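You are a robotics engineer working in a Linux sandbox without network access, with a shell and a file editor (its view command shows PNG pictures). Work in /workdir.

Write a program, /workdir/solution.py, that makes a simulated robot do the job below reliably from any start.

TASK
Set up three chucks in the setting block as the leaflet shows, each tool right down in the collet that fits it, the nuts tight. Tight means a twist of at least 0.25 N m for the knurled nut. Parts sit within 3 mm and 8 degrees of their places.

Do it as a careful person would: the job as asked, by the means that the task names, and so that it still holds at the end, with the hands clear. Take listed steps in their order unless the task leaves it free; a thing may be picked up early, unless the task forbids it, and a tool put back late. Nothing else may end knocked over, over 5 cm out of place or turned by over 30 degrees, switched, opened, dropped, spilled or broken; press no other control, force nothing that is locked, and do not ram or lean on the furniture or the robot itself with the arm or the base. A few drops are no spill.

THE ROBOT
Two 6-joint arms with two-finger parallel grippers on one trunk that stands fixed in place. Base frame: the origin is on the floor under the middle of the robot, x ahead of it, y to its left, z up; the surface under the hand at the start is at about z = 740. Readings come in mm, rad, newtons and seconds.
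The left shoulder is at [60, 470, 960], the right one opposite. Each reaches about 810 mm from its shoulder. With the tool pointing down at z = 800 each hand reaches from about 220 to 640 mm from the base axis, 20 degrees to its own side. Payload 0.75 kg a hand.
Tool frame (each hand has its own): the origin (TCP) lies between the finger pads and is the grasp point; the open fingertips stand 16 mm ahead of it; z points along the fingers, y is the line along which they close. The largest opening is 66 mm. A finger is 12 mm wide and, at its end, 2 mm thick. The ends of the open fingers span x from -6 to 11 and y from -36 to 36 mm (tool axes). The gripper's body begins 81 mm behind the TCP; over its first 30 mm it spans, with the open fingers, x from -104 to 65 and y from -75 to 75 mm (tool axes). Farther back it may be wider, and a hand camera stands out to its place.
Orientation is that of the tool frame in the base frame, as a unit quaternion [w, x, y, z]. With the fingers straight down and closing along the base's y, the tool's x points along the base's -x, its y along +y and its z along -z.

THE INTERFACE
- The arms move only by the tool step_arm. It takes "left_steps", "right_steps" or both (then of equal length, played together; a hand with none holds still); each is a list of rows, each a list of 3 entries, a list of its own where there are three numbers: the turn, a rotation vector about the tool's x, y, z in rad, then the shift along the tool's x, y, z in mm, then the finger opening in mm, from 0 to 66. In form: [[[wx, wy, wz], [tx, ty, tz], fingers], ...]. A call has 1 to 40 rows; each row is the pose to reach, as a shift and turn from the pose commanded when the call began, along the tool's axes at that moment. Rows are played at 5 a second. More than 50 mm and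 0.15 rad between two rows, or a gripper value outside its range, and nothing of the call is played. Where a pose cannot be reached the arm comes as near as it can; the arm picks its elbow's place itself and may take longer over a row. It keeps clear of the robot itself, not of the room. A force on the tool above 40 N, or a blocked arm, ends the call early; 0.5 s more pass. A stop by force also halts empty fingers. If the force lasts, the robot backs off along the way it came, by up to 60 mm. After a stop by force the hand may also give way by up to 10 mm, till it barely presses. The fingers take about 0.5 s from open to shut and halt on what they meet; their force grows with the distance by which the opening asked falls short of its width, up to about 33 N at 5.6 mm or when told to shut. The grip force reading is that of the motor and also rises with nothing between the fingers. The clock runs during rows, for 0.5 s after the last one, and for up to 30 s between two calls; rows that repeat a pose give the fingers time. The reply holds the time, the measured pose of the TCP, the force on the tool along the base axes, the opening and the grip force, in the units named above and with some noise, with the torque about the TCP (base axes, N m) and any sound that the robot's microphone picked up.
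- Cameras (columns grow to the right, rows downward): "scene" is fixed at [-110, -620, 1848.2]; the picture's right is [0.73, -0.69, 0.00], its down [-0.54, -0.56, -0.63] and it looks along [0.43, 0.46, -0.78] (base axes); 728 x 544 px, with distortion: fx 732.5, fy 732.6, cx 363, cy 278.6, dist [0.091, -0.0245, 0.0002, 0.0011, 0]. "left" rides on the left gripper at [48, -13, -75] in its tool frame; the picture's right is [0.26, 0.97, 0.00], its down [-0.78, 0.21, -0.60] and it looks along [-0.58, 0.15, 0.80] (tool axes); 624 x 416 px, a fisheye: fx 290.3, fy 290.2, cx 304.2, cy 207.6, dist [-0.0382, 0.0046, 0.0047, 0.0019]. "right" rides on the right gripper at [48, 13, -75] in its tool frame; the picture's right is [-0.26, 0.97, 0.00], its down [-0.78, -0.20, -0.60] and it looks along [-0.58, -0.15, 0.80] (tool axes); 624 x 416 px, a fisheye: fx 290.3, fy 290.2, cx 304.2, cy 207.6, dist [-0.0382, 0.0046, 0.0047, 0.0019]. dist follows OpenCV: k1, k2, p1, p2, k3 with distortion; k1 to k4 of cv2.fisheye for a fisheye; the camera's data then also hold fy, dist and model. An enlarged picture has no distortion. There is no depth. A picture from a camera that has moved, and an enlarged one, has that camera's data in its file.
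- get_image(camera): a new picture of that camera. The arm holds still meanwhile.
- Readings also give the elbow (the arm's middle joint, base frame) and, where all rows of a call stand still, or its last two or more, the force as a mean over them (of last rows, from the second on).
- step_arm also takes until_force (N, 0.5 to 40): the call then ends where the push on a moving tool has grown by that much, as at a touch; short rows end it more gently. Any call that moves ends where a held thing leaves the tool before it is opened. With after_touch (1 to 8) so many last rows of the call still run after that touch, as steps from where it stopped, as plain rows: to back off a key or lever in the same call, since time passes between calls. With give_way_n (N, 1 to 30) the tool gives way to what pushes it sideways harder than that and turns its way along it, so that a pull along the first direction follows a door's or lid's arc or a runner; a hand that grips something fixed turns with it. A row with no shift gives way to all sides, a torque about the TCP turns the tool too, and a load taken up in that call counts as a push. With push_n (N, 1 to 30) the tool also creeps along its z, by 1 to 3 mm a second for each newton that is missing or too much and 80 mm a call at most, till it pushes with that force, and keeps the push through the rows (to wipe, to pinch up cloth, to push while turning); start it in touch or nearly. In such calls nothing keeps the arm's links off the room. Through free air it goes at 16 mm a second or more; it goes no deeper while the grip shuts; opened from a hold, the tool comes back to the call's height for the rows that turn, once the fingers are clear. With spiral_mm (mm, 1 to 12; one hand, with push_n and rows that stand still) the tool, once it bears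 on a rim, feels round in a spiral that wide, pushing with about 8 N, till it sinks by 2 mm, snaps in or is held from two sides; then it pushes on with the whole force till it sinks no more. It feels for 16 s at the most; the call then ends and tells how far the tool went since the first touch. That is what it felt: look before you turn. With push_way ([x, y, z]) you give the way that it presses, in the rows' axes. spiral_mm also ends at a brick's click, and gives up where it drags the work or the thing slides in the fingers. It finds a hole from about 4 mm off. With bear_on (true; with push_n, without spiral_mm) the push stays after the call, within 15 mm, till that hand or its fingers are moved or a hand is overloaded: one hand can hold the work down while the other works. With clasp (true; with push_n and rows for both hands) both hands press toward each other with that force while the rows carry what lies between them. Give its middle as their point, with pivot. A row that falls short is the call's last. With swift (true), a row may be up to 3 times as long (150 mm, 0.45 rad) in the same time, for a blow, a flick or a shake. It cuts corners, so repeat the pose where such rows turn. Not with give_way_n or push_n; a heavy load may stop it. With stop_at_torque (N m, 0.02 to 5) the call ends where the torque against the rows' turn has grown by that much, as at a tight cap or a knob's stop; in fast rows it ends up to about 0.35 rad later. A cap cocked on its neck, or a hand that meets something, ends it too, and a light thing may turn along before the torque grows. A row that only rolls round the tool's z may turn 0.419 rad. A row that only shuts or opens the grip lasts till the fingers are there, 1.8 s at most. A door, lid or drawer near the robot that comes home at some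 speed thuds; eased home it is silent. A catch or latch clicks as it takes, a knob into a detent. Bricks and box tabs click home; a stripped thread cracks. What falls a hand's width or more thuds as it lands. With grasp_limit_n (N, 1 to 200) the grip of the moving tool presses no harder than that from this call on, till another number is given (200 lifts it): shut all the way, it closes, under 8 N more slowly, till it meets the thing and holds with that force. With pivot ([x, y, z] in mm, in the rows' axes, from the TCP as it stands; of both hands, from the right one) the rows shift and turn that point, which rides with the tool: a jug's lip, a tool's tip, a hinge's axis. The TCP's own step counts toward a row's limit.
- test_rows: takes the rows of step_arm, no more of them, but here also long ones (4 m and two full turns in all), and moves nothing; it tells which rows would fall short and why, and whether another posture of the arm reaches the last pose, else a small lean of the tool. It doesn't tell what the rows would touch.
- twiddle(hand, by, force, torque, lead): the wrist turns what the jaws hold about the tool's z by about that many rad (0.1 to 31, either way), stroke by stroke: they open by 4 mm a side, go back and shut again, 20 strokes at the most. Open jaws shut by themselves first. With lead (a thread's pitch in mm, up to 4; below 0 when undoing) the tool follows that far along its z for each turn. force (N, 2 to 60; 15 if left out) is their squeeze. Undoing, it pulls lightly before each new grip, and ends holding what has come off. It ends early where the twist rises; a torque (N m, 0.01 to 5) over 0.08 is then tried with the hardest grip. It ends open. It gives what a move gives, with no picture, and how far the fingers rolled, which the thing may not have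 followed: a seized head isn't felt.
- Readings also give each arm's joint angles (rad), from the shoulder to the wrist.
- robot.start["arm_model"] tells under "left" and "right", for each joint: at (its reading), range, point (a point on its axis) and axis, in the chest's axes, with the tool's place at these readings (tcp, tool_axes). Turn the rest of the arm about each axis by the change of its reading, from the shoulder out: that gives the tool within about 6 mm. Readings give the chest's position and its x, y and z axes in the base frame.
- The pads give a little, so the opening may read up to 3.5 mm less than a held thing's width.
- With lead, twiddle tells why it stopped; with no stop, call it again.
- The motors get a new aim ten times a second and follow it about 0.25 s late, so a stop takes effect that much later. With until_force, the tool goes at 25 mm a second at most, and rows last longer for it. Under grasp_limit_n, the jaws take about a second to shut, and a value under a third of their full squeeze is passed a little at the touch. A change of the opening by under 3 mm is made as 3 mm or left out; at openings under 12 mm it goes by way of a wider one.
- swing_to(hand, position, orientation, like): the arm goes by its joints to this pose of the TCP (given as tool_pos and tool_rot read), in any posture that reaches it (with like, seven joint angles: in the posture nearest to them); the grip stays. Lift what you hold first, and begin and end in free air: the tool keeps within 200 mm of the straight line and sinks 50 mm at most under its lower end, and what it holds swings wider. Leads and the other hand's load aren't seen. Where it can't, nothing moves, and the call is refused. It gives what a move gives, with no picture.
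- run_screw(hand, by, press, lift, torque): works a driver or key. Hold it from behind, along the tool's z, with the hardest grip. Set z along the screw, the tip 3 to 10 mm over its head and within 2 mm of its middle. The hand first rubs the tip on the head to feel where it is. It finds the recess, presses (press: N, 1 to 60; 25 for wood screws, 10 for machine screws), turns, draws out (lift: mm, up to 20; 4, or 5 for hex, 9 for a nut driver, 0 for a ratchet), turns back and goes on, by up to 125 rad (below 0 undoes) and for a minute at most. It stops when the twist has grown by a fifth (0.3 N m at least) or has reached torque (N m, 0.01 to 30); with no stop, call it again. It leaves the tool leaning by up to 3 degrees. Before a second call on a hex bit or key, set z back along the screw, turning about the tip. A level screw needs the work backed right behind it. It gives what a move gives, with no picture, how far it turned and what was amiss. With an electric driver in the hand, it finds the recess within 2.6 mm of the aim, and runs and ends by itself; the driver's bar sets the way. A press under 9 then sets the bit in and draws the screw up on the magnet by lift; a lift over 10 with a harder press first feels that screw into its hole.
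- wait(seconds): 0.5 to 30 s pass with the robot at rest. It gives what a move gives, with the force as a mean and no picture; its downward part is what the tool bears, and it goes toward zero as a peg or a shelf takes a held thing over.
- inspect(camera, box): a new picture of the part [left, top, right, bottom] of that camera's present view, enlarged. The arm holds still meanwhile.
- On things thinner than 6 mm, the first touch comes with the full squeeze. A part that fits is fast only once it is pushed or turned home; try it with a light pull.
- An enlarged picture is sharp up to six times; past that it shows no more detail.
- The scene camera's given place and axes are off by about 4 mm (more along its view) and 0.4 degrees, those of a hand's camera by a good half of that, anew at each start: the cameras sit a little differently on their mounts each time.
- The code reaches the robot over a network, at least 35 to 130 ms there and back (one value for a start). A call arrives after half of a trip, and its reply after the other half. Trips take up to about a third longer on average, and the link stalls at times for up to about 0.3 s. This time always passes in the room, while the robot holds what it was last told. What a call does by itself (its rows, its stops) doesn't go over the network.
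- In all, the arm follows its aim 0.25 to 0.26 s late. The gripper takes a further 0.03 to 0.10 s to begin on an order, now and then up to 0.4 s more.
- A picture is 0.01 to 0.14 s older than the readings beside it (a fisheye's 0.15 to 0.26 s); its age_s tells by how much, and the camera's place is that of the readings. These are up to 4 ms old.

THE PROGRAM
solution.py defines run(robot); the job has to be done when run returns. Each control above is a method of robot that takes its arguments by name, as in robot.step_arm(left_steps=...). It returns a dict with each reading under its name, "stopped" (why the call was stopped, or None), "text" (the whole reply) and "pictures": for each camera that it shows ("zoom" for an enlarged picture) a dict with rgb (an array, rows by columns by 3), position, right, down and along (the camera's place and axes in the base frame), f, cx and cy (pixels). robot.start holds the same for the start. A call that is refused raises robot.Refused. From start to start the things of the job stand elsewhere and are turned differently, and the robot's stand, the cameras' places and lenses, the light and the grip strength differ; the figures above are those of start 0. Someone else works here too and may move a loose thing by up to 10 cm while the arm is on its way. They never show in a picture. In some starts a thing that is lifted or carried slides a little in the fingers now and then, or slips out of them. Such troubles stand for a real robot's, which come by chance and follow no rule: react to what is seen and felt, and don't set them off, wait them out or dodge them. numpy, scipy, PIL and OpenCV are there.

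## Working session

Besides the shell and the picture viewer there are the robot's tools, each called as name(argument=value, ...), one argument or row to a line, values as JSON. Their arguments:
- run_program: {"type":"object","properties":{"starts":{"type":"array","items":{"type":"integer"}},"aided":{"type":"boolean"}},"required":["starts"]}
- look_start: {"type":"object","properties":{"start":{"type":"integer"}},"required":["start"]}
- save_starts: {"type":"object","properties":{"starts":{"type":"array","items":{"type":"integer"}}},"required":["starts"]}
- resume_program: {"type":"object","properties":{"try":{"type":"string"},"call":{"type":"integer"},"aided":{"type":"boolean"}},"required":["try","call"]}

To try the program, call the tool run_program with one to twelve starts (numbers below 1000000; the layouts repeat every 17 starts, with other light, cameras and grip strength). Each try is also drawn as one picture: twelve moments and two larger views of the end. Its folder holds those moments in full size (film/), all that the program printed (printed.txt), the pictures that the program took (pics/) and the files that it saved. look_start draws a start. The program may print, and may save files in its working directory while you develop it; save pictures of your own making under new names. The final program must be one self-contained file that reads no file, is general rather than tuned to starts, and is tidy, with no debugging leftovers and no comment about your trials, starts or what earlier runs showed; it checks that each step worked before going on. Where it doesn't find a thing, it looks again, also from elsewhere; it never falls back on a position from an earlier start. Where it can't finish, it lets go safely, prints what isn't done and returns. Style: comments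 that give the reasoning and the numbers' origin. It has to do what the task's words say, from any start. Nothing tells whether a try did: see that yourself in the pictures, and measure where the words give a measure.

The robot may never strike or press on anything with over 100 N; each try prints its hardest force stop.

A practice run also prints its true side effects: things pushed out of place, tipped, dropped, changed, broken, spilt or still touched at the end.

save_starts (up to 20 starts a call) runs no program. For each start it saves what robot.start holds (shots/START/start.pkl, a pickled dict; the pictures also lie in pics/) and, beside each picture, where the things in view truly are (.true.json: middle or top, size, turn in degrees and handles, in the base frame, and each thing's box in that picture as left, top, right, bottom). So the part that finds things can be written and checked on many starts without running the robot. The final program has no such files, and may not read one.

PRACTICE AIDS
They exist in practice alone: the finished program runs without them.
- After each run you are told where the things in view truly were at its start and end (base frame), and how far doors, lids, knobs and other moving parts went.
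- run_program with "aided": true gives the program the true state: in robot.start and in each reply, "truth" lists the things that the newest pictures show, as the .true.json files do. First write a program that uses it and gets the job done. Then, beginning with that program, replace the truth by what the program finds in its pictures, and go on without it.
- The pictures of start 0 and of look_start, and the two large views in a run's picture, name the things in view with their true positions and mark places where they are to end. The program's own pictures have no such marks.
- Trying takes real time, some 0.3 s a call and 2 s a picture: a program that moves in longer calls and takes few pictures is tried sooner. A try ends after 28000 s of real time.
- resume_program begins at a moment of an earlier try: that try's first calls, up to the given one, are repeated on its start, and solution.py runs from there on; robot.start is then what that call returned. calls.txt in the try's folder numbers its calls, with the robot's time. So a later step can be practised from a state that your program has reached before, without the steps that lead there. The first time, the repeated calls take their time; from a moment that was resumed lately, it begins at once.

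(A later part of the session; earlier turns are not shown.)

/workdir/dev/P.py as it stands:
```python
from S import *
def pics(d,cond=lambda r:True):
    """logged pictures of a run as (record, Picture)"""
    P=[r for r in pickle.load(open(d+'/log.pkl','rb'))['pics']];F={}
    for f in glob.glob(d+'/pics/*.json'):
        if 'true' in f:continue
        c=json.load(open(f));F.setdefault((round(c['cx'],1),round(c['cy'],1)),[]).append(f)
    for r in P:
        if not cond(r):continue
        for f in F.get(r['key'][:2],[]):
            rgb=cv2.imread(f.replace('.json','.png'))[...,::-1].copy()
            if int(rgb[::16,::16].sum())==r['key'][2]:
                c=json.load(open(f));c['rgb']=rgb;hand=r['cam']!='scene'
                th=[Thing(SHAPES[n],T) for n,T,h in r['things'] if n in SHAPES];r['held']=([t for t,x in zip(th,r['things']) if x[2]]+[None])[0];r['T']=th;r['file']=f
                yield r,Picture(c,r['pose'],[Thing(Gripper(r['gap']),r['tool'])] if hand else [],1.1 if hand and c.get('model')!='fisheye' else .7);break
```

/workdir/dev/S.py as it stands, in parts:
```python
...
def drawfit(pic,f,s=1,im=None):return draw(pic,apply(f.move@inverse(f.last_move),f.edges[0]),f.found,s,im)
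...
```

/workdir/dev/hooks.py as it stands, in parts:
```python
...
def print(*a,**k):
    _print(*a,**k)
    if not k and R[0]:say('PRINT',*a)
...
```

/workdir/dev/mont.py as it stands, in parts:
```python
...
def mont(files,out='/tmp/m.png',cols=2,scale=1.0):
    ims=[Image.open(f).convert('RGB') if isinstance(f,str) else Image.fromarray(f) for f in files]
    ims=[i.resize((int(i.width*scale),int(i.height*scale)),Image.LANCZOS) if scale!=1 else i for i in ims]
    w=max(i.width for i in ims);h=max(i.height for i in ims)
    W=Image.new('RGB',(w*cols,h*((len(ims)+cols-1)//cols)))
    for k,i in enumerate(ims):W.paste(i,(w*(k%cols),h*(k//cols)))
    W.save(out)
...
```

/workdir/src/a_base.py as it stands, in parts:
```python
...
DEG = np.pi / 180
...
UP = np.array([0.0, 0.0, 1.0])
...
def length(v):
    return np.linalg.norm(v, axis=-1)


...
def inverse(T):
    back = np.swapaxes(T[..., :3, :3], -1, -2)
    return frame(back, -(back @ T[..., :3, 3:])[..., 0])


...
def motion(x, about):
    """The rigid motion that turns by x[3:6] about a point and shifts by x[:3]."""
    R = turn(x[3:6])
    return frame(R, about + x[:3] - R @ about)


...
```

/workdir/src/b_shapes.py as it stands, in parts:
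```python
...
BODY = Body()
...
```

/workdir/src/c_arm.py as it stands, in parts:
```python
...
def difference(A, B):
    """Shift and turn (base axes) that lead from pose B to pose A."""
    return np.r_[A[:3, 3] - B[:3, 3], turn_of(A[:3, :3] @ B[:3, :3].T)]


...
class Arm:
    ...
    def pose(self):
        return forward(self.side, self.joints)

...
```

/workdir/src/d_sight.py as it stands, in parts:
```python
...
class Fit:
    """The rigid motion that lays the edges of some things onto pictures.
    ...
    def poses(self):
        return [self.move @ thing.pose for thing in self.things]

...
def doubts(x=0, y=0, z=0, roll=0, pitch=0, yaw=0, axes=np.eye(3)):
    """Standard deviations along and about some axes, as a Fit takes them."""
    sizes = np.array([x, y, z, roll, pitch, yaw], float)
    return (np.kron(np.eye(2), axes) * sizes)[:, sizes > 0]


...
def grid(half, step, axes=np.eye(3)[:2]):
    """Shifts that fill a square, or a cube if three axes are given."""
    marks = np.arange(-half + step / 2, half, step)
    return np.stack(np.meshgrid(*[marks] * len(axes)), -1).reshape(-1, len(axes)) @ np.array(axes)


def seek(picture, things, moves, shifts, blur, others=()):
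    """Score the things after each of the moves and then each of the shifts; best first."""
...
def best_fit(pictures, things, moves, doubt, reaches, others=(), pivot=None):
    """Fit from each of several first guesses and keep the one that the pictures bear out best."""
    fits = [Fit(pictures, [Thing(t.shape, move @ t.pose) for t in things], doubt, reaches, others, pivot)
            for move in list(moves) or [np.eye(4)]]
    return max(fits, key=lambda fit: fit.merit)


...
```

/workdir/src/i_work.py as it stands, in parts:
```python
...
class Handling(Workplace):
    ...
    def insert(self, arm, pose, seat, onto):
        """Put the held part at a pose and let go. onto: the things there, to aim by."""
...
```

```bash
cd /workdir; cat src/i_work.py src/j_screw.py; cat /tmp/t24.py; ls dev runs | head -120
```

```text
# How a part goes into its place.
#   height: of its foot above the socket's floor, once it is there
#   short:  it is let go this far above that; below 0 it is aimed deeper, to be sure that it bears
#   depth:  how far above that aim it meets the rim
#   push:   the most that it is pushed with (N); from about 11 N on it would slide in the fingers
#   slack:  how far off its height it may be measured afterwards
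Seat = namedtuple("Seat", "height short depth push slack")
# A collet's last 6 mm are left to its weight: the fingers would meet the body's rim.
SEATS = [Seat(0, 0, 31, 6, 2.5), Seat(40, 6, 20, 6, 3.5), Seat(40, 0, 40, 6, 2.2), Seat(61.5, -4, 10.5, 4, 2.2)]
ON_BENCH, IN_TOOL_BLOCK = Seat(0, -5, 13, 2, 0), Seat(0, -2, 30, 5, 0)


class Handling(Workplace):
    """Picks parts up, carries them and puts them into their places."""

    DETOUR = 8.0          # the cost of setting a part down for another grasp

    def goal_costs(self, arm, part, hold, goal, rise):
        """The cost of each grasp at the goal, where round parts may be turned at will and a body by half turns."""
        cost = 1.5 * self.bench.awkwardness(arm.side, goal @ hold.grasps, hold.opening, rise, [part])
        if part.yaw_known:
            return np.minimum(cost, np.roll(cost, len(hold.HEADINGS) // 2, 1))
        return cost.min(1, keepdims=True)

    def best_grasp(self, part, hold, goal, rise):
        """The arm and the grasp that suit both the part's place and its goal."""
        found, tools = [], part.pose @ hold.grasps
        for arm in self.arms:
            cost = self.bench.awkwardness(arm.side, tools, hold.opening, hold.rise)
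            # A grasp that doesn't suit the goal still serves to set the part down elsewhere.
            cost += np.minimum(self.goal_costs(arm, part, hold, goal, rise), self.DETOUR)
            for miss in self.misses:
                # After a miss, come from another side: the camera then has another view.
                alike = (tools[..., :3, :3] * miss[:3, :3]).sum((-1, -2)) > 2.8
                cost += 3 * (alike & (length(tools[..., :3, 3] - miss[:3, 3]) < 30))
            found.append((cost.min(), arm, hold.grasps.reshape(-1, 4, 4)[cost.argmin()]))
        cost, arm, grasp = min(found, key=lambda f: f[0])
        say("grasp", part.shape.name, part.middle, arm.side, "cost %.1f tilt %.0f" % (cost, np.arccos(-grasp[2, 2]) / DEG))
        if not np.isfinite(cost):
            part.lost = True
            raise Trouble("no hand can take the " + part.shape.name)
        return arm, grasp

    def hover(self, part, hold, goal, rise):
        """Bring an open hand over the part and see just where it is; returns the arm and the tool's pose to grip at."""
        for _ in range(3):
            arm, grasp = self.best_grasp(part, hold, goal, rise)
            planned, known = part.pose, part.yaw_known
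            self.park(but=arm)
            self.bench.travel(arm, backward(arm.side, shifted(planned @ grasp, hold.rise * UP)), hold.opening)
            picture = self.locate(arm, part, 12)
            if picture is None:
                part.lost = True
                self.misses.append(planned @ grasp)
                raise Trouble("the %s is not where it was" % part.shape.name)
            if part.shape in COLLETS and part.upright:
                self.check_bore(picture, part)
            # A body's flats show only from near by, and they may call for another grasp.
            if part.yaw_known == known and length(difference(part.pose, planned)[3:]) < 0.2:
                return arm, part.pose @ grasp
        raise Trouble("the %s's flats are not clear" % part.shape.name)

    def check_bore(self, picture, collet):
        bore = bore_of(picture, collet)
        say("bore", bore, collet.shape.bore, unit(picture.eye - collet.middle)[2])
        others = [t for shape in COLLETS for t in self.spares(shape) if t is not collet]
        for other in others:
            if abs(bore - other.shape.bore) < 0.5:
                collet.shape, other.shape = other.shape, collet.shape
                raise Trouble("this is the " + collet.shape.name)

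    def pick(self, part, goal, rise):
        """Take a part with a grasp that suits its goal, and lift it; returns the arm."""
        hold = (HOLDS if part.upright else LYING_HOLDS)[part.shape]
        arm, tool = self.hover(part, hold, goal, rise)
        if length((tool - arm.pose)[:2, 3]) > 4:
            arm.glide(arm.line(shifted(tool, hold.rise * UP)), speed=60)
        arm.glide(arm.line(tool), speed=60)
        before = part.middle
        self.locate(arm, part, 3)
        tool = shifted(tool, part.middle - before)
        if length((tool - arm.pose)[:3, 3]) > 2.5:
            arm.reach(tool, 2.5)
        arm.grip(0)
        say("gap", arm.gap, arm.squeeze)
        if not -4.5 < arm.gap - hold.width < 2:
            part.lost = True
            raise Trouble("the fingers did not close on the " + part.shape.name)
        part.in_hand, arm.held = inverse(arm.pose) @ part.pose, part
        self.look_in_hand(arm, fresh=True)
        part.home = part.pose
        arm.rise(rise - 20 if self.on_block(part) else hold.rise)
        if self.look_in_hand(arm) is None or hold.slide(part) > 10:
            raise Trouble("the %s has slid in the fingers" % part.shape.name)
        return arm

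    def best_turn(self, arm, goal, rise):
        """The cost of the goal for the held part, and the goal turned about its axis as suits the hand."""
        part = arm.held
        goals = goal @ frame(spin(2, np.array([0, np.pi]) if part.shape is BODY else Hold.HEADINGS))
        cost = self.bench.awkwardness(arm.side, arm.holding_at(goals), HOLDS[part.shape].opening, rise)
        return cost.min(), goals[cost.argmin()]

    def free_spots(self, radius, arms):
        """A few bare spots on the bench, apart from each other, that suit the arms."""
        spots = np.c_[grid(320, 20, np.eye(2)) + (400, 0), np.full(1024, TABLE)]
        spots = spots[(spots[:, 0] > max(270, self.block.pose[0, 3] - 220)) & (spots[:, 0] < 500)]
        disc = grid(radius, 9)[length(grid(radius, 9)) < radius + 3]
        spots = spots[self.bench.clearance(frame(p=spots + 10 * UP), disc) > 5]
        # Both hands are most at ease some 480 mm from their shoulders.
        order = sum((length((spots - SHOULDER[arm.side])[:, :2]) - 480) ** 2 for arm in arms)
        found = []
        while len(found) < 6 and np.isfinite(order).any():
            found.append(spots[order.argmin()])
            order[length(spots - found[-1]) < 55] = np.inf
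        return found

    def relay(self, arm, goal, rise):
        """Set the held part on a free spot from which a better grasp leads to the goal."""
        part, bench, hold = arm.held, self.bench, HOLDS[arm.held.shape]
        there = {a: self.goal_costs(a, part, hold, goal, rise) for a in self.arms}
        taker, found = min(self.arms, key=lambda a: there[a].min()), []
        for spot in self.free_spots(max(45, part.shape.height / 2 + 10), (arm, taker)):
            poses = frame(spin(2, Hold.HEADINGS), spot)
            if part.shape not in TOOLS:
                here = {a: bench.awkwardness(a.side, poses[0] @ hold.grasps, hold.opening, hold.rise) for a in self.arms}
                cost = bench.awkwardness(arm.side, arm.holding_at(poses), hold.opening, hold.rise) + [
                    min((np.roll(here[a], -k, 1) + there[a]).min() for a in self.arms) for k in range(len(poses))]
                found.append((cost.min(), poses[cost.argmin()]))
            if lean_of(part.home) > 30 * DEG:
                # If this grasp can't stand it up, lay it down with its foot away from the taker.
                poses = poses @ shifted(part.home, -np.r_[Thing(part.shape, part.home).middle[:2], TABLE])
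                cost = (bench.awkwardness(arm.side, arm.holding_at(poses), hold.opening, hold.rise)
                        + 20 + 5 * poses[:, :2, 2] @ unit((spot - SHOULDER[taker.side])[:2]))
                found.append((cost.min(), poses[cost.argmin()]))
        cost, pose = min(found, key=lambda f: f[0], default=(np.inf, None))
        if not np.isfinite(cost):
            raise Trouble("no free spot to regrip the " + part.shape.name)
        say("relay", cost, pose[:3, 3], yaw_of(pose) / DEG, lean_of(pose) / DEG)
        self.set_down(arm, pose, ON_BENCH)

    def set_down(self, arm, pose, seat):
        part = arm.held
        self.insert(arm, pose, seat, [])
        part.pose = shifted(pose, (part.pose - pose)[:3, 3] * [1, 1, 0])

    def clear_height(self, goal, seat, onto):
        """How far above its aim a part's foot is clear of all that it goes into or over."""
        tops = [t.pose[2, 3] + t.shape.height - goal[2, 3] for t in onto]
        return max([seat.depth] + tops)

    def insert(self, arm, pose, seat, onto):
        """Put the held part at a pose and let go. onto: the things there, to aim by."""
        part, goal = arm.held, shifted(pose, seat.short * UP)
        clear, aim = self.clear_height(goal, seat, onto), goal
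        miss = difference(arm.held_pose, goal)
        if length(miss[:2]) > 8 or length(miss[3:]) > 0.2:
            self.bench.travel(arm, backward(arm.side, arm.holding_at(shifted(goal, (clear + 30) * UP))))
            self.look_in_hand(arm)
        # A nut stops for a look above the tool, and again above the thread.
        heights = [clear + 9] * (clear > seat.depth + 10) + [seat.depth + 9] * 8
        for tries, height in enumerate(heights):
            if tries or onto or arm.held_pose[2, 3] - goal[2, 3] > height:
                arm.glide(arm.line(arm.holding_at(shifted(aim, height * UP))), speed=30 if height < clear else 50)
            if onto:
                # If it has bounced off the rim three times, the flats may have been misread.
                part.yaw_known &= tries != 3
                picture = self.look_in_hand(arm, apply(goal, round_edges(24, seat.depth, 4)[:, 0]))
                if picture is None:
                    raise Trouble("the %s is not seen in the fingers" % part.shape.name)
                aim = self.align(picture, onto, goal[:3, 3]) @ goal
            # It is in once it has got past the chamfers.
            if height < seat.depth + 10 and self.lower(arm, aim, seat) < seat.depth - 3.5:
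                self.let_go(arm)
                return
        raise Trouble("the %s does not go in" % part.shape.name)

    def lower(self, arm, goal, seat):
        """Lower the held part in short steps, pushing harder where it is held up; returns how far it stays above."""
        push, lowest, stalls = 0.0, np.inf, 0
        while True:
            left = arm.held_pose[2, 3] - goal[2, 3]
            say("  lower", difference(arm.held_pose, goal) * [1, 1, 1, 57, 57, 57], push, arm.reply[arm.side + "_wrist_force"])
            if left < lowest - 1:
                push, lowest, stalls = min(max(push - 2, 0), 2), left, 0
            else:
                push, stalls = push + 1.5 * (left < seat.depth + 3), stalls + 1
            if left < 0.7 or push > seat.push or stalls > 7:
                return left
            step = arm.holding_at(shifted(goal, (left - 3) * UP))
            arm.follow([backward(arm.side, step)], free=left > seat.depth + 6, push=push)

    def let_go(self, arm):
        """Ease off first: a hand that opens under load lurches down."""
        part = arm.held
        arm.relax()
        part.pose, part.in_hand, arm.held = arm.held_pose, None, None
        arm.grip(HOLDS[part.shape].opening)
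        arm.rise(HOLDS[part.shape].rise)

    def put_in(self, part, pose, seat, onto):
        """Fetch a part and put it at a pose on the block; returns the arm, which waits above it."""
        goal = shifted(pose, seat.short * UP)
        rise = self.clear_height(goal, seat, onto) + 30
        for regrips in range(4):
            upright = part.upright
            arm = self.pick(part, goal, rise)
            cost, turned = self.best_turn(arm, goal, rise)
            say("turn cost", cost)
            # A tool can't be stood on the bench; any other part that lay is stood up first.
            if cost < (15 if part.shape in TOOLS else 0 if not upright else 10 if regrips else 4):
                self.insert(arm, shifted(turned, -seat.short * UP), seat, onto)
                return arm
            self.relay(arm, goal, rise)
        raise Trouble("no grasp brings the %s to the block" % part.shape.name)

    def withdraw(self):
        """After trouble: put back what is held, and take the hands up out of the work."""
        for arm in self.arms:
            for _ in range(4):
                try:
                    self.back_out(arm)
                    break
                except Trouble as trouble:
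                    print(trouble)

    def back_out(self, arm):
        part = arm.held
        if not part and arm.opening == 0 and arm.gap > 2.5:
            arm.grip(arm.gap + 10)
        # At a height of 920 the hand and what it holds are clear of the tallest chuck.
        if arm.pose[2, 3] < 910 and not (part and length((arm.held_pose - part.home)[:2, 3]) < 8):
            arm.rise(920 - arm.pose[2, 3])
        if part:
            raised = lean_of(part.home) < 30 * DEG and part.shape in TOOLS
            self.set_down(arm, part.home, IN_TOOL_BLOCK if raised else ON_BENCH)


class Job(Handling):
    """Builds up the chucks, checks each part and tightens the nuts."""

    TRIES = 7
    PITCH = 1.5
    TIGHT_HEIGHT = 57.3       # of a nut's foot above the socket's floor, about three turns down the thread
    STROKE_OPENING = 59.0

    def __init__(self, robot):
        super().__init__(robot)
        self.tight = [False] * 3

    def fit_next(self, k):
        """Fit the next part of chuck k, and see that it is home."""
        stack = self.stacks[k]
        shape, seat = CHUCKS[k][len(stack)], SEATS[len(stack)]
        pose = shifted(self.socket(k), seat.height * UP)
        for _ in range(self.TRIES):
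            part = None
            try:
                part = self.find(shape)
                arm = self.put_in(part, pose, seat, [self.block] + stack)
                part.lost = not self.look_on_block(arm, part, frame(part.pose[:3, :3], pose[:3, 3]))
            except Trouble as trouble:
                print("T%d: %s" % (k + 1, trouble))
                self.withdraw()
                if not part or length((part.pose - pose)[:2, 3]) > 20:
                    continue
                part.lost = True
            # A part that slipped over the chuck may have fallen into it.
            if part.lost and not self.look_again(part, pose):
                continue
            miss = difference(part.pose, pose)
            if abs(miss[2]) < seat.slack and length(miss[:2]) < 3 and lean_of(part.pose) < 3 * DEG:
                part.pose = pose if shape is not NUT else shifted(pose, miss[2] * UP)
                stack.append(part)
                return
            print("T%d: the %s is not home" % (k + 1, shape.name))
        raise Trouble("the %s could not be fitted" % shape.name)

    def look_again(self, part, pose):
        """Look for a part at its seat from up to three other places."""
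        arm = min(self.arms, key=lambda a: length(pose[:3, 3] - SHOULDER[a.side]))
        self.park(but=arm)
        for q in view_joints(arm, self.bench, Thing(part.shape, pose).middle, 3, (150, 190)):
            self.bench.travel(arm, q, WIDE_OPEN)
            if self.look_on_block(arm, part, pose):
                part.lost = False
                break
        return not part.lost

    def best_sweep(self, nut):
        """The arm, the tilt, the first heading and the length of the longest stroke, up to a quarter turn."""
        hold, found = HOLDS[NUT], []
        for arm in self.arms:
            costs = self.bench.awkwardness(arm.side, standing(*nut.pose[:3, 3]) @ hold.grasps, self.STROKE_OPENING, 0)
            for tilt, cost in zip(hold.tilts, costs):
                for k, first in enumerate(hold.HEADINGS):
                    run = np.roll(cost, -k - 1)[::-1][:19]
                    steps = np.argmax(np.r_[run, np.inf] > 4.5) - 1
                    if steps > 1 and self.can_rise(arm, standing(*nut.pose[:3, 3]) @ hold.grasp(first, tilt)):
                        found.append((steps - run[:steps + 1].mean(), arm, tilt, first, steps * 5 * DEG))
        if not found:
            raise Trouble("no hand can turn the nut")
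        return max(found, key=lambda f: f[0])[1:]

    @staticmethod
    def can_rise(arm, tool):
        return joint_room(backward(arm.side, shifted(tool, np.array([[20], [40]]) * UP))).min() > 0

    def screw(self, nut):
        """Turn a nut, stroke by stroke, until two strokes in a row are stopped by its twist.

        The block is too far off for a hand straight above it, which twiddle needs. So the
        tilted hand swings round the nut's axis instead. Returns the arm, which waits above.
        """
        hold = HOLDS[NUT]
        arm, tilt, first, span = self.best_sweep(nut)
        say("sweep", arm.side, tilt / DEG, first / DEG, span / DEG)

        def at(headings, rise=0.0):
            return shifted(standing(*nut.pose[:3, 3]) @ hold.grasp(headings, tilt), rise * UP)

        self.park(but=arm)
        self.bench.travel(arm, backward(arm.side, at(first, hold.rise)), self.STROKE_OPENING)
        self.locate(arm, nut, 4)
        arm.glide(arm.line(at(first, hold.rise - 15)), speed=50)
        arm.glide(arm.line(at(first)), speed=50)
        self.locate(arm, nut, 2)
        turned = stops = 0
        while stops < 2 and turned < 9 * np.pi:
            if length((at(first) - arm.pose)[:3, 3]) > 3:
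                arm.reach(at(first), 3)
            arm.grip(0)
            if abs(arm.gap - hold.width) > 4:
                raise Trouble("the fingers did not close on the nut")
            # Near the seat the strokes are short: fingers that slip for long work their way off the nut.
            stroke = min(span, 25 * DEG) if stops or turned > 6.3 * np.pi else span
            path = at(np.linspace(first, first - stroke, 20), np.linspace(0, -1, 20)[:, None])
            start = arm.pose
            stopped = arm.glide(backward(arm.side, path), speed=100, free=False, stop_at_torque=self.twist(arm))
            made = -difference(arm.pose, start)[5]
            say("stroke %.0f" % (made / DEG), stopped, difference(arm.pose, at(first - made))[:3], arm.squeeze, arm.reply[arm.side + "_ft_torque"])
            stops = (stops + 1 if made < 20 * DEG else 1) if stopped else 0
            turned += made
            nut.pose = shifted(nut.pose, -min(made, max(6.2 * np.pi - turned + made, 0)) / (2 * np.pi) * self.PITCH * UP)
            arm.grip(self.STROKE_OPENING)
            if not arm.aim_known:
                arm.swing(arm.joints)
            arm.glide(backward(arm.side, at(np.linspace(first - made, first, 20))), speed=150)
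        say("turns", turned / 2 / np.pi)
        arm.rise(hold.rise)
        if stops < 2:
            raise Trouble("the nut does not come tight")
        return arm

    @staticmethod
    def twist(arm):
        """The twist to stop at. The pads slip on the knurl at about 0.02 N m for each newton
        of the grip; it has to be well under that, and above the 0.25 N m asked for."""
        return float(np.clip(0.016 * arm.squeeze, 0.27, 0.4))

    def tighten(self, k):
        nut = self.stacks[k][-1]
        seat = shifted(self.socket(k), self.TIGHT_HEIGHT * UP)
        for _ in range(3):
            try:
                arm = self.screw(nut)
            except Trouble as trouble:
                print("T%d: %s" % (k + 1, trouble))
                self.withdraw()
                continue
            # A nut that binds on its way would stand higher.
            nut.lost = not self.look_on_block(arm, nut, seat)
            seen = not nut.lost or self.look_again(nut, seat)
            nut.pose, nut.lost = shifted(seat, (nut.pose - seat)[2, 3] * seen * UP), False
            if seen and nut.pose[2, 3] - seat[2, 3] < 1.8:
                self.tight[k] = True
                return
            print("T%d: the nut is not seen right down" % (k + 1))
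        raise Trouble("the nut could not be tightened")

    def work(self):
        """The leaflet's steps: all bodies, all collets, all tools, then each nut."""
        self.prepare()
        for stage in range(4):
            for k in range(3):
                self.fit_next(k)
                checkpoint(self, "%d%d" % (stage, k))
                if stage == 3:
                    self.tighten(k)

    def undone(self):
        return ["T%d: %s" % (k + 1, ", ".join([s.name for s in CHUCKS[k][len(self.stacks[k]):]] + ["tightening"]))
                for k in range(3) if not self.tight[k]]


def run(robot):
    job = Job(robot)
    try:
        job.work()
    except Trouble as trouble:
        print("Giving up:", trouble)
        job.withdraw()
    try:
        job.park()
    except Trouble as trouble:
        print(trouble)
    print("Not done - " + "; ".join(job.undone()) if job.undone() else "All three chucks are set up and tight.")
import sys;sys.path.insert(0,'dev')
from P import *
# offline: in-hand search, bores, false seats
class Eye:
    def take(s,*a):return s.p
class A:
    held_pose=property(lambda s:s.pose@s.held.in_hand)
for d in sys.argv[1:]:
  for r,p in pics(d,lambda r:r['cam']!='scene' and r['n']>52):
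    W=Workplace.__new__(Workplace);W.bench=Bench(r['T']);h=r['held']
    if h is not None:
        a=A();a.eye=Eye();a.eye.p=p;a.pose=r['tool'];a.held=h;h.in_hand=inverse(a.pose)@h.pose;h.yaw_known=True;msg=[]
        import S;S.say=lambda *x:msg.append(x);S.sketch=lambda *x:0
        t0=time.time();W.look_in_hand(a);m=msg[0]
        if np.abs(m[1]).max()>1.5 or m[2]<.6*m[3]:print(d[-11:],r['n'],h.shape.name,*m[1:],'%.1fs'%(time.time()-t0))
    else:
        for c in r['T']:
            if c.shape in COLLETS and length((c.middle-r['tool'][:3,3])[:2])<15 and c.pose[2,3]<750 and r['tool'][2,3]>795:
                c.pose=best_fit([p],[c],seek(p,[c],[np.eye(4)],grid(10,.7),.5),doubts(2,2,2,.006,.006),(1.5,1,.7,.5,.4)).poses[0]
                print('   bore',c.shape.bore,round(bore_of(p,c),2),round(unit(p.eye-c.middle)[2],2))
dev:
P.py
S.py
build.py
bundle.py
cal1.py
cal2.py
cal3.py
ed.py
hooks.py
hyst.py
lay.py
lg.py
lib0.py
mont.py
mos.py
ms.py
plot.py
prof.py
sag.py
tsur.py
util.py
vis0.py
x1.py
x10.py
x11.py
x12.py
x13.py
x2.py
x3.py
x4.py
x5.py
x6.py
x7.py
x8.py
x9.py
xlib.py

runs:
002_start2
003_start2
004_start13
004_start6
005_start13
006_start13
007_start13
007_start6
008_start13
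008_start6
009_start13
010_start13
011_start13
012_start13
012_start4
013_start17
013_start18
013_start19
013_start20
013_start21
013_start22
013_start23
013_start24
013_start25
013_start26
013_start27
013_start28
014_start17
014_start19
014_start22
014_start26
015_start19
016_start19
017_start19
018_start19
019_start19
020_start17
020_start21
021_start21
022_start21
023_start21
024_start19
024_start21
025_start21
025_start24
026_start21
027_start21
028_start21
029_start21
029_start29
029_start30
```

```bash
cd /workdir; cat dev/P.py dev/S.py dev/tsur.py dev/lg.py dev/ms.py dev/ed.py; cat dev/lay.py | head -50; time python3 /tmp/t24.py runs/025_start24 runs/025_start21 runs/029_start21 runs/029_start30 2>&1 | tail -70
```

```text
from S import *
def pics(d,cond=lambda r:True):
    """logged pictures of a run as (record, Picture)"""
    P=[r for r in pickle.load(open(d+'/log.pkl','rb'))['pics']];F={}
    for f in glob.glob(d+'/pics/*.json'):
        if 'true' in f:continue
        c=json.load(open(f));F.setdefault((round(c['cx'],1),round(c['cy'],1)),[]).append(f)
    for r in P:
        if not cond(r):continue
        for f in F.get(r['key'][:2],[]):
            rgb=cv2.imread(f.replace('.json','.png'))[...,::-1].copy()
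            if int(rgb[::16,::16].sum())==r['key'][2]:
                c=json.load(open(f));c['rgb']=rgb;hand=r['cam']!='scene'
                th=[Thing(SHAPES[n],T) for n,T,h in r['things'] if n in SHAPES];r['held']=([t for t,x in zip(th,r['things']) if x[2]]+[None])[0];r['T']=th;r['file']=f
                yield r,Picture(c,r['pose'],[Thing(Gripper(r['gap']),r['tool'])] if hand else [],1.1 if hand and c.get('model')!='fisheye' else .7);break
import sys,glob,json,pickle,time
sys.path.insert(0,'/workdir/dev')
exec(compile(''.join(open(f).read() for f in sorted(glob.glob('/workdir/src/*.py')))+open('/workdir/dev/hooks.py').read(),'src','exec'))
from mont import mont
def loadpic(path,pose=None):
    c=json.load(open(path.replace('.png','.json')));c['rgb']=cv2.imread(path)[...,::-1].copy()
    return Picture(c,stated_camera(c) if pose is None else pose)
def draw(pic,E,good=None,s=1,im=None,gamma=.8):
    if im is None:im=cv2.resize((255*(pic.rgb/255.)**gamma).astype(np.uint8),None,fx=s,fy=s,interpolation=cv2.INTER_CUBIC)
    for i,u in enumerate(pic.project(E)):
        if np.abs(u).max()<3000:cv2.polylines(im,[(((u[1:4]+.5)*s-.5)*16).astype(np.int32)],False,(0,255,0) if good is None or good[i] else (255,0,0),1,cv2.LINE_AA,4)
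    return im
def drawfit(pic,f,s=1,im=None):return draw(pic,apply(f.move@inverse(f.last_move),f.edges[0]),f.found,s,im)
def crop(im,u,w,h):
    u=np.int32(u);return cv2.getRectSubPix(im,(w,h),(float(u[0]),float(u[1])))
def loadcp(f):return restore(open(f,'rb').read())
def truths(s):
    T={}
    for f in glob.glob('/workdir/shots/%d/pics/*.true.json'%(s%17)):
        for t in json.load(open(f))['things']:T[(t['name'],tuple(t['centre']))]=t
    return list(T.values())
SHAPES={s.name:s for s in [BODY,NUT,BLOCK,TOOL_BLOCK,CHUCK_BLOCK]+COLLETS+TOOLS}
# offline survey test over saved mosaics
from P import *
def mosaic_of(d):
    fs=sorted(glob.glob(d+'/pics/*zoom.json'));w=loadpic(d+'/pics/000_scene.png');J=[json.load(open(f)) for f in fs]
    T=[(f,j) for f,j in zip(fs,J) if length(np.array(j['position'])-w.eye)<1]
    groups=[]
    for f,j in T:
        n=int(f.split('/')[-1][:3])
        if groups and abs(groups[-1][-1][1]/j['f']-1)<.04 and n==groups[-1][-1][2]+1:groups[-1].append((f,j['f'],n))
        else:groups.append([(f,j['f'],n)])
    g=[g for g in groups if g[0][1]<3.9*w.focal[0]];g=max(g,key=len)
    return stitched([loadpic(f.replace('.json','.png')) for f,_,_ in g],w),w
def check(known,s):
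    T=[t for t in truths(s) if t['name'] in SHAPES];msg=''
    for t in T:
        kind=lambda n:n.split()[-1] if 'collet' in n else n
        d=min([length(k.middle[:2]-t['centre'][:2]) for k in known if k and kind(k.shape.name)==kind(t['name'])]+[999])
        if d>22:msg+=' MISS %s %s'%(t['name'],t['centre'][:2])
    return msg
import sys;sys.path.insert(0,'/workdir/dev')
from S import *
L=pickle.load(open(sys.argv[1]+'/log.pkl','rb'))['log'];a=[int(x) for x in sys.argv[2:]]
for r in L:
    if any(x<=r['n']<=y for x,y in zip(a[::2],a[1::2])):
        T=forward(r['side'],r['read']+r['err'][:6]);print(r['n'],'%.1f'%r['t'],r['side'][0],T[:3,3],'gap',r['gap'],'F',r['F'],'T',r['T'],'lag',np.round((r['read']-r['aim']-r['lag'])*1e3),r['stop'] or '')
import sys,glob,cv2;sys.path.insert(0,'/workdir/dev')
from mont import mont
a=sys.argv[1:];cols=int(a[0]);sc=float(a[1]);F=[f for g in a[2:] for f in sorted(glob.glob(g))];print([f.split('/')[-1] for f in F])
mont([cv2.imread(f)[...,::-1].copy() for f in F],cols=cols,scale=sc)
def sub(f,a,b):
    f='/workdir/'+f;s=open(f).read();assert s.count(a)==1,(f,a,s.count(a));open(f,'w').write(s.replace(a,b))
# true layouts (block from the scene picture, corrected by the offset of the other things)
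from S import *
import os
def layout(s):
    f='/tmp/blk%d.pkl'%s
    if not os.path.exists(f):
        p=loadpic(glob.glob('/workdir/shots/%d/pics/*scene.png'%s)[0]);b=Survey(p).slab(BLOCK,np.arange(-12,13,2)*DEG,[])
        pickle.dump(None if b is None else b.pose,open(f,'wb'))
    bp=pickle.load(open(f,'rb'))
    if bp is None:return None,None
    block=Thing(BLOCK,bp);th=[block]
    for t in truths(s):
        if t['name'] in SHAPES and t['name']!='setting block':
            sh=SHAPES[t['name']];c=t['centre']
            th.append(Thing(sh,standing(c[0],c[1],t['foot_top_z'][0],(t['yaw']+(90 if sh is BODY or isinstance(sh,Slab) else 0))*DEG)))
    return block,Bench(th,Leaflets(bp[0,3]+140))
025_start24 62 chuck body [ 0.52 -0.02  3.08 -0.    1.9  -0.  ] 63 111 0.2s
025_start24 67 chuck body [ 2.59  0.05  2.96 -0.02  0.04  0.04] 88 109 0.2s
025_start24 105 chuck body [  0.57   0.1  -11.36   0.    12.25   0.03] 42 81 0.2s
025_start24 110 chuck body [-1.61  0.07 -1.15  0.07 -0.9   0.1 ] 76 99 0.2s
025_start24 132 chuck body [ 1.51  0.05  2.35  0.05 -0.12  0.01] 92 103 0.2s
   bore 5 5.4 0.75
025_start24 198 small collet [ 0.02 -0.04 -0.1  -0.    0.11  0.  ] 39 75 0.2s
025_start24 203 small collet [ 0.19  0.02  0.14  0.    0.03 -0.  ] 40 74 0.2s
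   bore 6.5 6.15 0.6
025_start24 227 medium collet [ 1.43 -0.09  1.16  0.01  3.56 -0.01] 56 64 0.2s
   bore 8 7.65 0.8
025_start24 252 large collet [-6.15  0.02  2.93 -0.   -6.18  0.  ] 47 76 0.2s
025_start24 280 edge finder [-2.13  0.01  3.78 -0.    1.95  0.  ] 9 13 0.1s
025_start24 286 edge finder [-1.54 -0.09 -1.86  0.01 -1.93 -0.01] 33 34 0.1s
025_start24 317 reamer [38.69  0.19 11.59 -0.02 17.73  0.01] 32 40 0.1s
025_start24 367 test bar [-6.76  0.    2.09  0.   -5.84 -0.  ] 9 13 0.1s
025_start24 372 test bar [ 0.48  0.06  0.02 -0.01  0.21  0.01] 11 34 0.1s
025_start21 62 chuck body [ 0.11  0.09 -4.26  0.02 -6.38  0.06] 53 102 0.2s
025_start21 67 chuck body [ 3.72 -0.2  -4.71 -0.05 -1.99 -0.15] 48 93 0.2s
025_start21 142 chuck body [-24.16  -0.01   7.07   0.01 -23.58   0.01] 46 87 0.3s
   bore 5 4.9 0.81
025_start21 171 small collet [-18.38   0.02   4.06  -0.01 -29.74   0.  ] 49 71 0.2s
   bore 6.5 6.4 0.78
025_start21 197 medium collet [-16.78  -0.01  -1.56  -0.   -32.23   0.  ] 41 64 0.2s
   bore 8 7.9 0.81
025_start21 222 large collet [-18.16  -0.01  -1.99  -0.   -31.84   0.  ] 48 65 0.1s
025_start21 281 reamer [ 4.37  0.03 -4.68 -0.    5.78  0.  ] 15 15 0.1s
025_start21 286 reamer [18.06 -0.23 29.44  0.01 -1.85 -0.  ] 11 23 0.1s
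025_start21 308 test bar [ 3.16 -0.04 -2.46  0.    4.07 -0.  ] 12 16 0.1s
025_start21 313 test bar [-4.37 -0.03  0.72  0.01 -5.42 -0.  ] 34 38 0.1s
025_start21 336 knurled nut [-1.92 -0.09  2.24  0.   -0.64 -0.  ] 37 47 0.1s
029_start21 64 chuck body [ 0.73  0.05  3.95 -0.03  1.63 -0.06] 78 103 0.2s
   bore 5 4.9 0.81
029_start21 102 small collet [ 9.6   0.07 -8.11 -0.   22.11 -0.  ] 36 70 0.2s
029_start21 108 small collet [-0.36 -0.06  0.19  0.   -0.25 -0.  ] 33 72 0.2s
029_start21 134 edge finder [-5.81  0.07 -3.01 -0.   -8.01  0.  ] 12 20 0.1s
029_start30 67 chuck body [ 5.82  0.06  2.98 -0.03  5.88 -0.03] 21 89 0.2s
   bore 8 7.65 0.76
029_start30 92 large collet [-0.16  0.01 -0.17 -0.   -0.22  0.  ] 36 69 0.2s
029_start30 97 large collet [-6.08  0.01  4.79  0.   -2.05 -0.  ] 35 68 0.2s
029_start30 147 knurled nut [-4.25 -0.01  5.52  0.   -1.99 -0.  ] 25 47 0.2s
029_start30 170 knurled nut [ 0.5  -0.02  0.1  -0.    3.75  0.  ] 23 24 0.1s
real	0m18.570s
user	0m17.898s
sys	0m0.833s
```

```bash
cd /workdir; cat > /tmp/t25.py <<'E'
import sys;sys.path.insert(0,'dev')
from P import *
ims=[]
for d in sys.argv[1:]:
  last=None
  for r,p in pics(d,lambda r:r['cam']!='scene' and r['n']>52):
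    h=r['held']
    if h is None:last=None;continue
    fresh=last is None;last=1
    if fresh:continue
    others=[t for t in r['T'] if t is not h];axes,tcp=r['tool'][:3,:3],r['tool'][:3,3];part=h;slide=35
    doubt=doubts(1,.2,1,.002,.02,.002,axes)
    if h.shape is BODY:doubt=np.hstack([doubt,doubts(yaw=.01,axes=part.pose[:3,:3])])
    fit=Fit([p],[h],doubt,(1,.5,.4),others,tcp)
    swivels = [motion(np.r_[0, 0, 0, a * axes[:, 1]], tcp) for a in np.arange(-16, 17) * 2 * DEG]
    slides = grid(slide, 1.0, [np.cross(axes[:, 1], UP), UP])
    slides = slides[(slides[:, 2] < 12) & (length(slides[:, :2]) < 8)]
    moves = seek(p, [part], swivels, slides, 0.5, others)[:3]
    slid = best_fit([p], [part], moves, doubt, (1.5, 1, 0.5, 0.4), others, tcp)
    df=lambda f:np.round(difference(inverse(r['tool'])@f.poses[0],inverse(r['tool'])@h.pose)[[0,2,4]]*[1,1,57],1)
    flag=slid.merit>1.2*fit.merit
    print(d[-11:],r['n'],h.shape.name[:9],'nom',df(fit),fit.good,fit.seen,'riv',df(slid),slid.good,slid.seen,'<<<' if flag else '')
    if flag or fit.share<.5:
        a=drawfit(p,fit);b=drawfit(p,slid);cv2.putText(a,'%s %d'%(d[-6:],r['n']),(5,25),0,.8,(255,255,0),2);ims+=[a,b]
mont(ims,cols=6,scale=.5)
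E
python3 /tmp/t25.py runs/025_start24 runs/025_start21 runs/029_start21 runs/029_start30 runs/029_start29
```

```text
025_start24 67 chuck bod nom [ 0.1 -0.1  0.2] 39 108 riv [2.6 3.  0. ] 88 109 <<<
025_start24 110 chuck bod nom [-0.4 -0.  -0.6] 45 99 riv [-1.6 -1.2 -0.9] 76 99 <<<
025_start24 132 chuck bod nom [ 0.1 -0.4  0.1] 40 104 riv [ 1.5  2.3 -0.1] 92 103 <<<
025_start24 173 chuck bod nom [ 0.3 -0.5  0.3] 68 101 riv [ 0.5 -0.7  1.2] 85 101 <<<
025_start24 203 small col nom [0.2 0.1 0. ] 40 74 riv [ 12.7  28.5 -20.1] 29 72 
025_start24 232 medium co nom [0.2 0.1 0. ] 50 58 riv [-1.   5.9  3.9] 47 63 
025_start24 257 large col nom [-0.8  0.3 -1. ] 50 78 riv [-3.6  2.1 -3.9] 53 77 
025_start24 286 edge find nom [ 0.3 -0.   0. ] 29 36 riv [-1.5 -1.9 -1.9] 33 34 <<<
025_start24 317 reamer nom [ 0.8 -0.3  0.4] 9 33 riv [38.7 11.6 17.7] 32 40 <<<
025_start24 372 test bar nom [0.5 0.  0.2] 11 34 riv [  3.5  32.7 -13.8] 10 39 
025_start24 395 knurled n nom [-0.3  0.4 -0.1] 36 47 riv [-0.4  0.5 -0.1] 37 47 
025_start24 397 knurled n nom [-0.1  0.3  0.2] 30 35 riv [0.3 0.4 1.3] 32 37 
025_start24 409 knurled n nom [ 0.1 -0.4 -0. ] 38 42 riv [ 0.3 -0.8  0.1] 35 42 
025_start21 67 chuck bod nom [ 0.3 -0.2  0.4] 32 93 riv [ 3.7 -4.7 -2. ] 48 93 <<<
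025_start21 104 chuck bod nom [0.2 0.  0.1] 94 99 riv [0.2 0.1 0.2] 94 99 
025_start21 147 chuck bod nom [ 0.1 -0.   0. ] 90 102 riv [0.1 0.  0. ] 90 103 
025_start21 176 small col nom [ 0.2 -0.1 -0.2] 67 76 riv [  8.   32.1 -20.1] 33 71 
025_start21 203 medium co nom [ 0.  -0.3  0. ] 63 75 riv [-0.   0.4  0.3] 61 76 
025_start21 227 large col nom [-0.1  0.1 -0. ] 57 83 riv [16.2 24.8 -3.9] 37 78 
025_start21 254 edge find nom [ 0.   0.3 -0. ] 33 38 riv [-1.3  1.1 -1.6] 36 38 
025_start21 286 reamer nom [-0. -0. -0.] 6 33 riv [18.1 29.4 -1.8] 11 23 <<<
025_start21 313 test bar nom [-0.2  0.3 -0.2] 30 38 riv [-4.4  0.7 -5.4] 34 38 <<<
025_start21 341 knurled n nom [-0.1  0.4  0.1] 38 45 riv [-0.2  0.5  0.1] 38 45 
025_start21 343 knurled n nom [-0.1  0.2  0.1] 33 40 riv [-0.4  0.5 -0.1] 30 40 
025_start21 356 knurled n nom [-0.1 -0.3  0.3] 36 40 riv [-0.1 -0.4  0.3] 36 40 
029_start21 69 chuck bod nom [0.1 0.  0. ] 97 103 riv [ 0.1 -0.   0. ] 98 103 
029_start21 108 small col nom [-0.4  0.2 -0.3] 33 72 riv [ 10.1  31.3 -16.1] 30 72 
029_start21 140 edge find nom [0.2 0.  0.1] 31 37 riv [-1.5  0.4 -0.1] 32 34 
029_start21 171 knurled n nom [ 0.   0.3 -0. ] 34 47 riv [-0.   0.3 -0.1] 36 47 
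029_start21 173 knurled n nom [-0.1  0.1 -0.1] 27 33 riv [0.1 0.3 0.5] 27 33 
029_start21 188 knurled n nom [ 0.1 -0.1  0.2] 41 41 riv [-0.1  0.1  0.1] 41 41 
029_start30 67 chuck bod nom [-0.2  0.2 -0.3] 15 74 riv [5.8 3.  5.9] 21 89 <<<
029_start30 97 large col nom [ 0.3 -0.2  0.2] 26 69 riv [-6.1  4.8 -2.1] 35 68 <<<
029_start30 121 test bar nom [0.4 0.  0.3] 35 39 riv [0.4 0.2 0.6] 37 39 
029_start30 153 knurled n nom [0.2 0.  0.1] 33 46 riv [0.1 0.2 0. ] 33 46 
029_start30 155 knurled n nom [ 0.  -0.2 -0.1] 25 34 riv [-0.1  0.1 -0.1] 25 34 
029_start30 170 knurled n nom [0.1 0.4 0.1] 9 25 riv [0.5 0.1 3.7] 23 24 <<<
```

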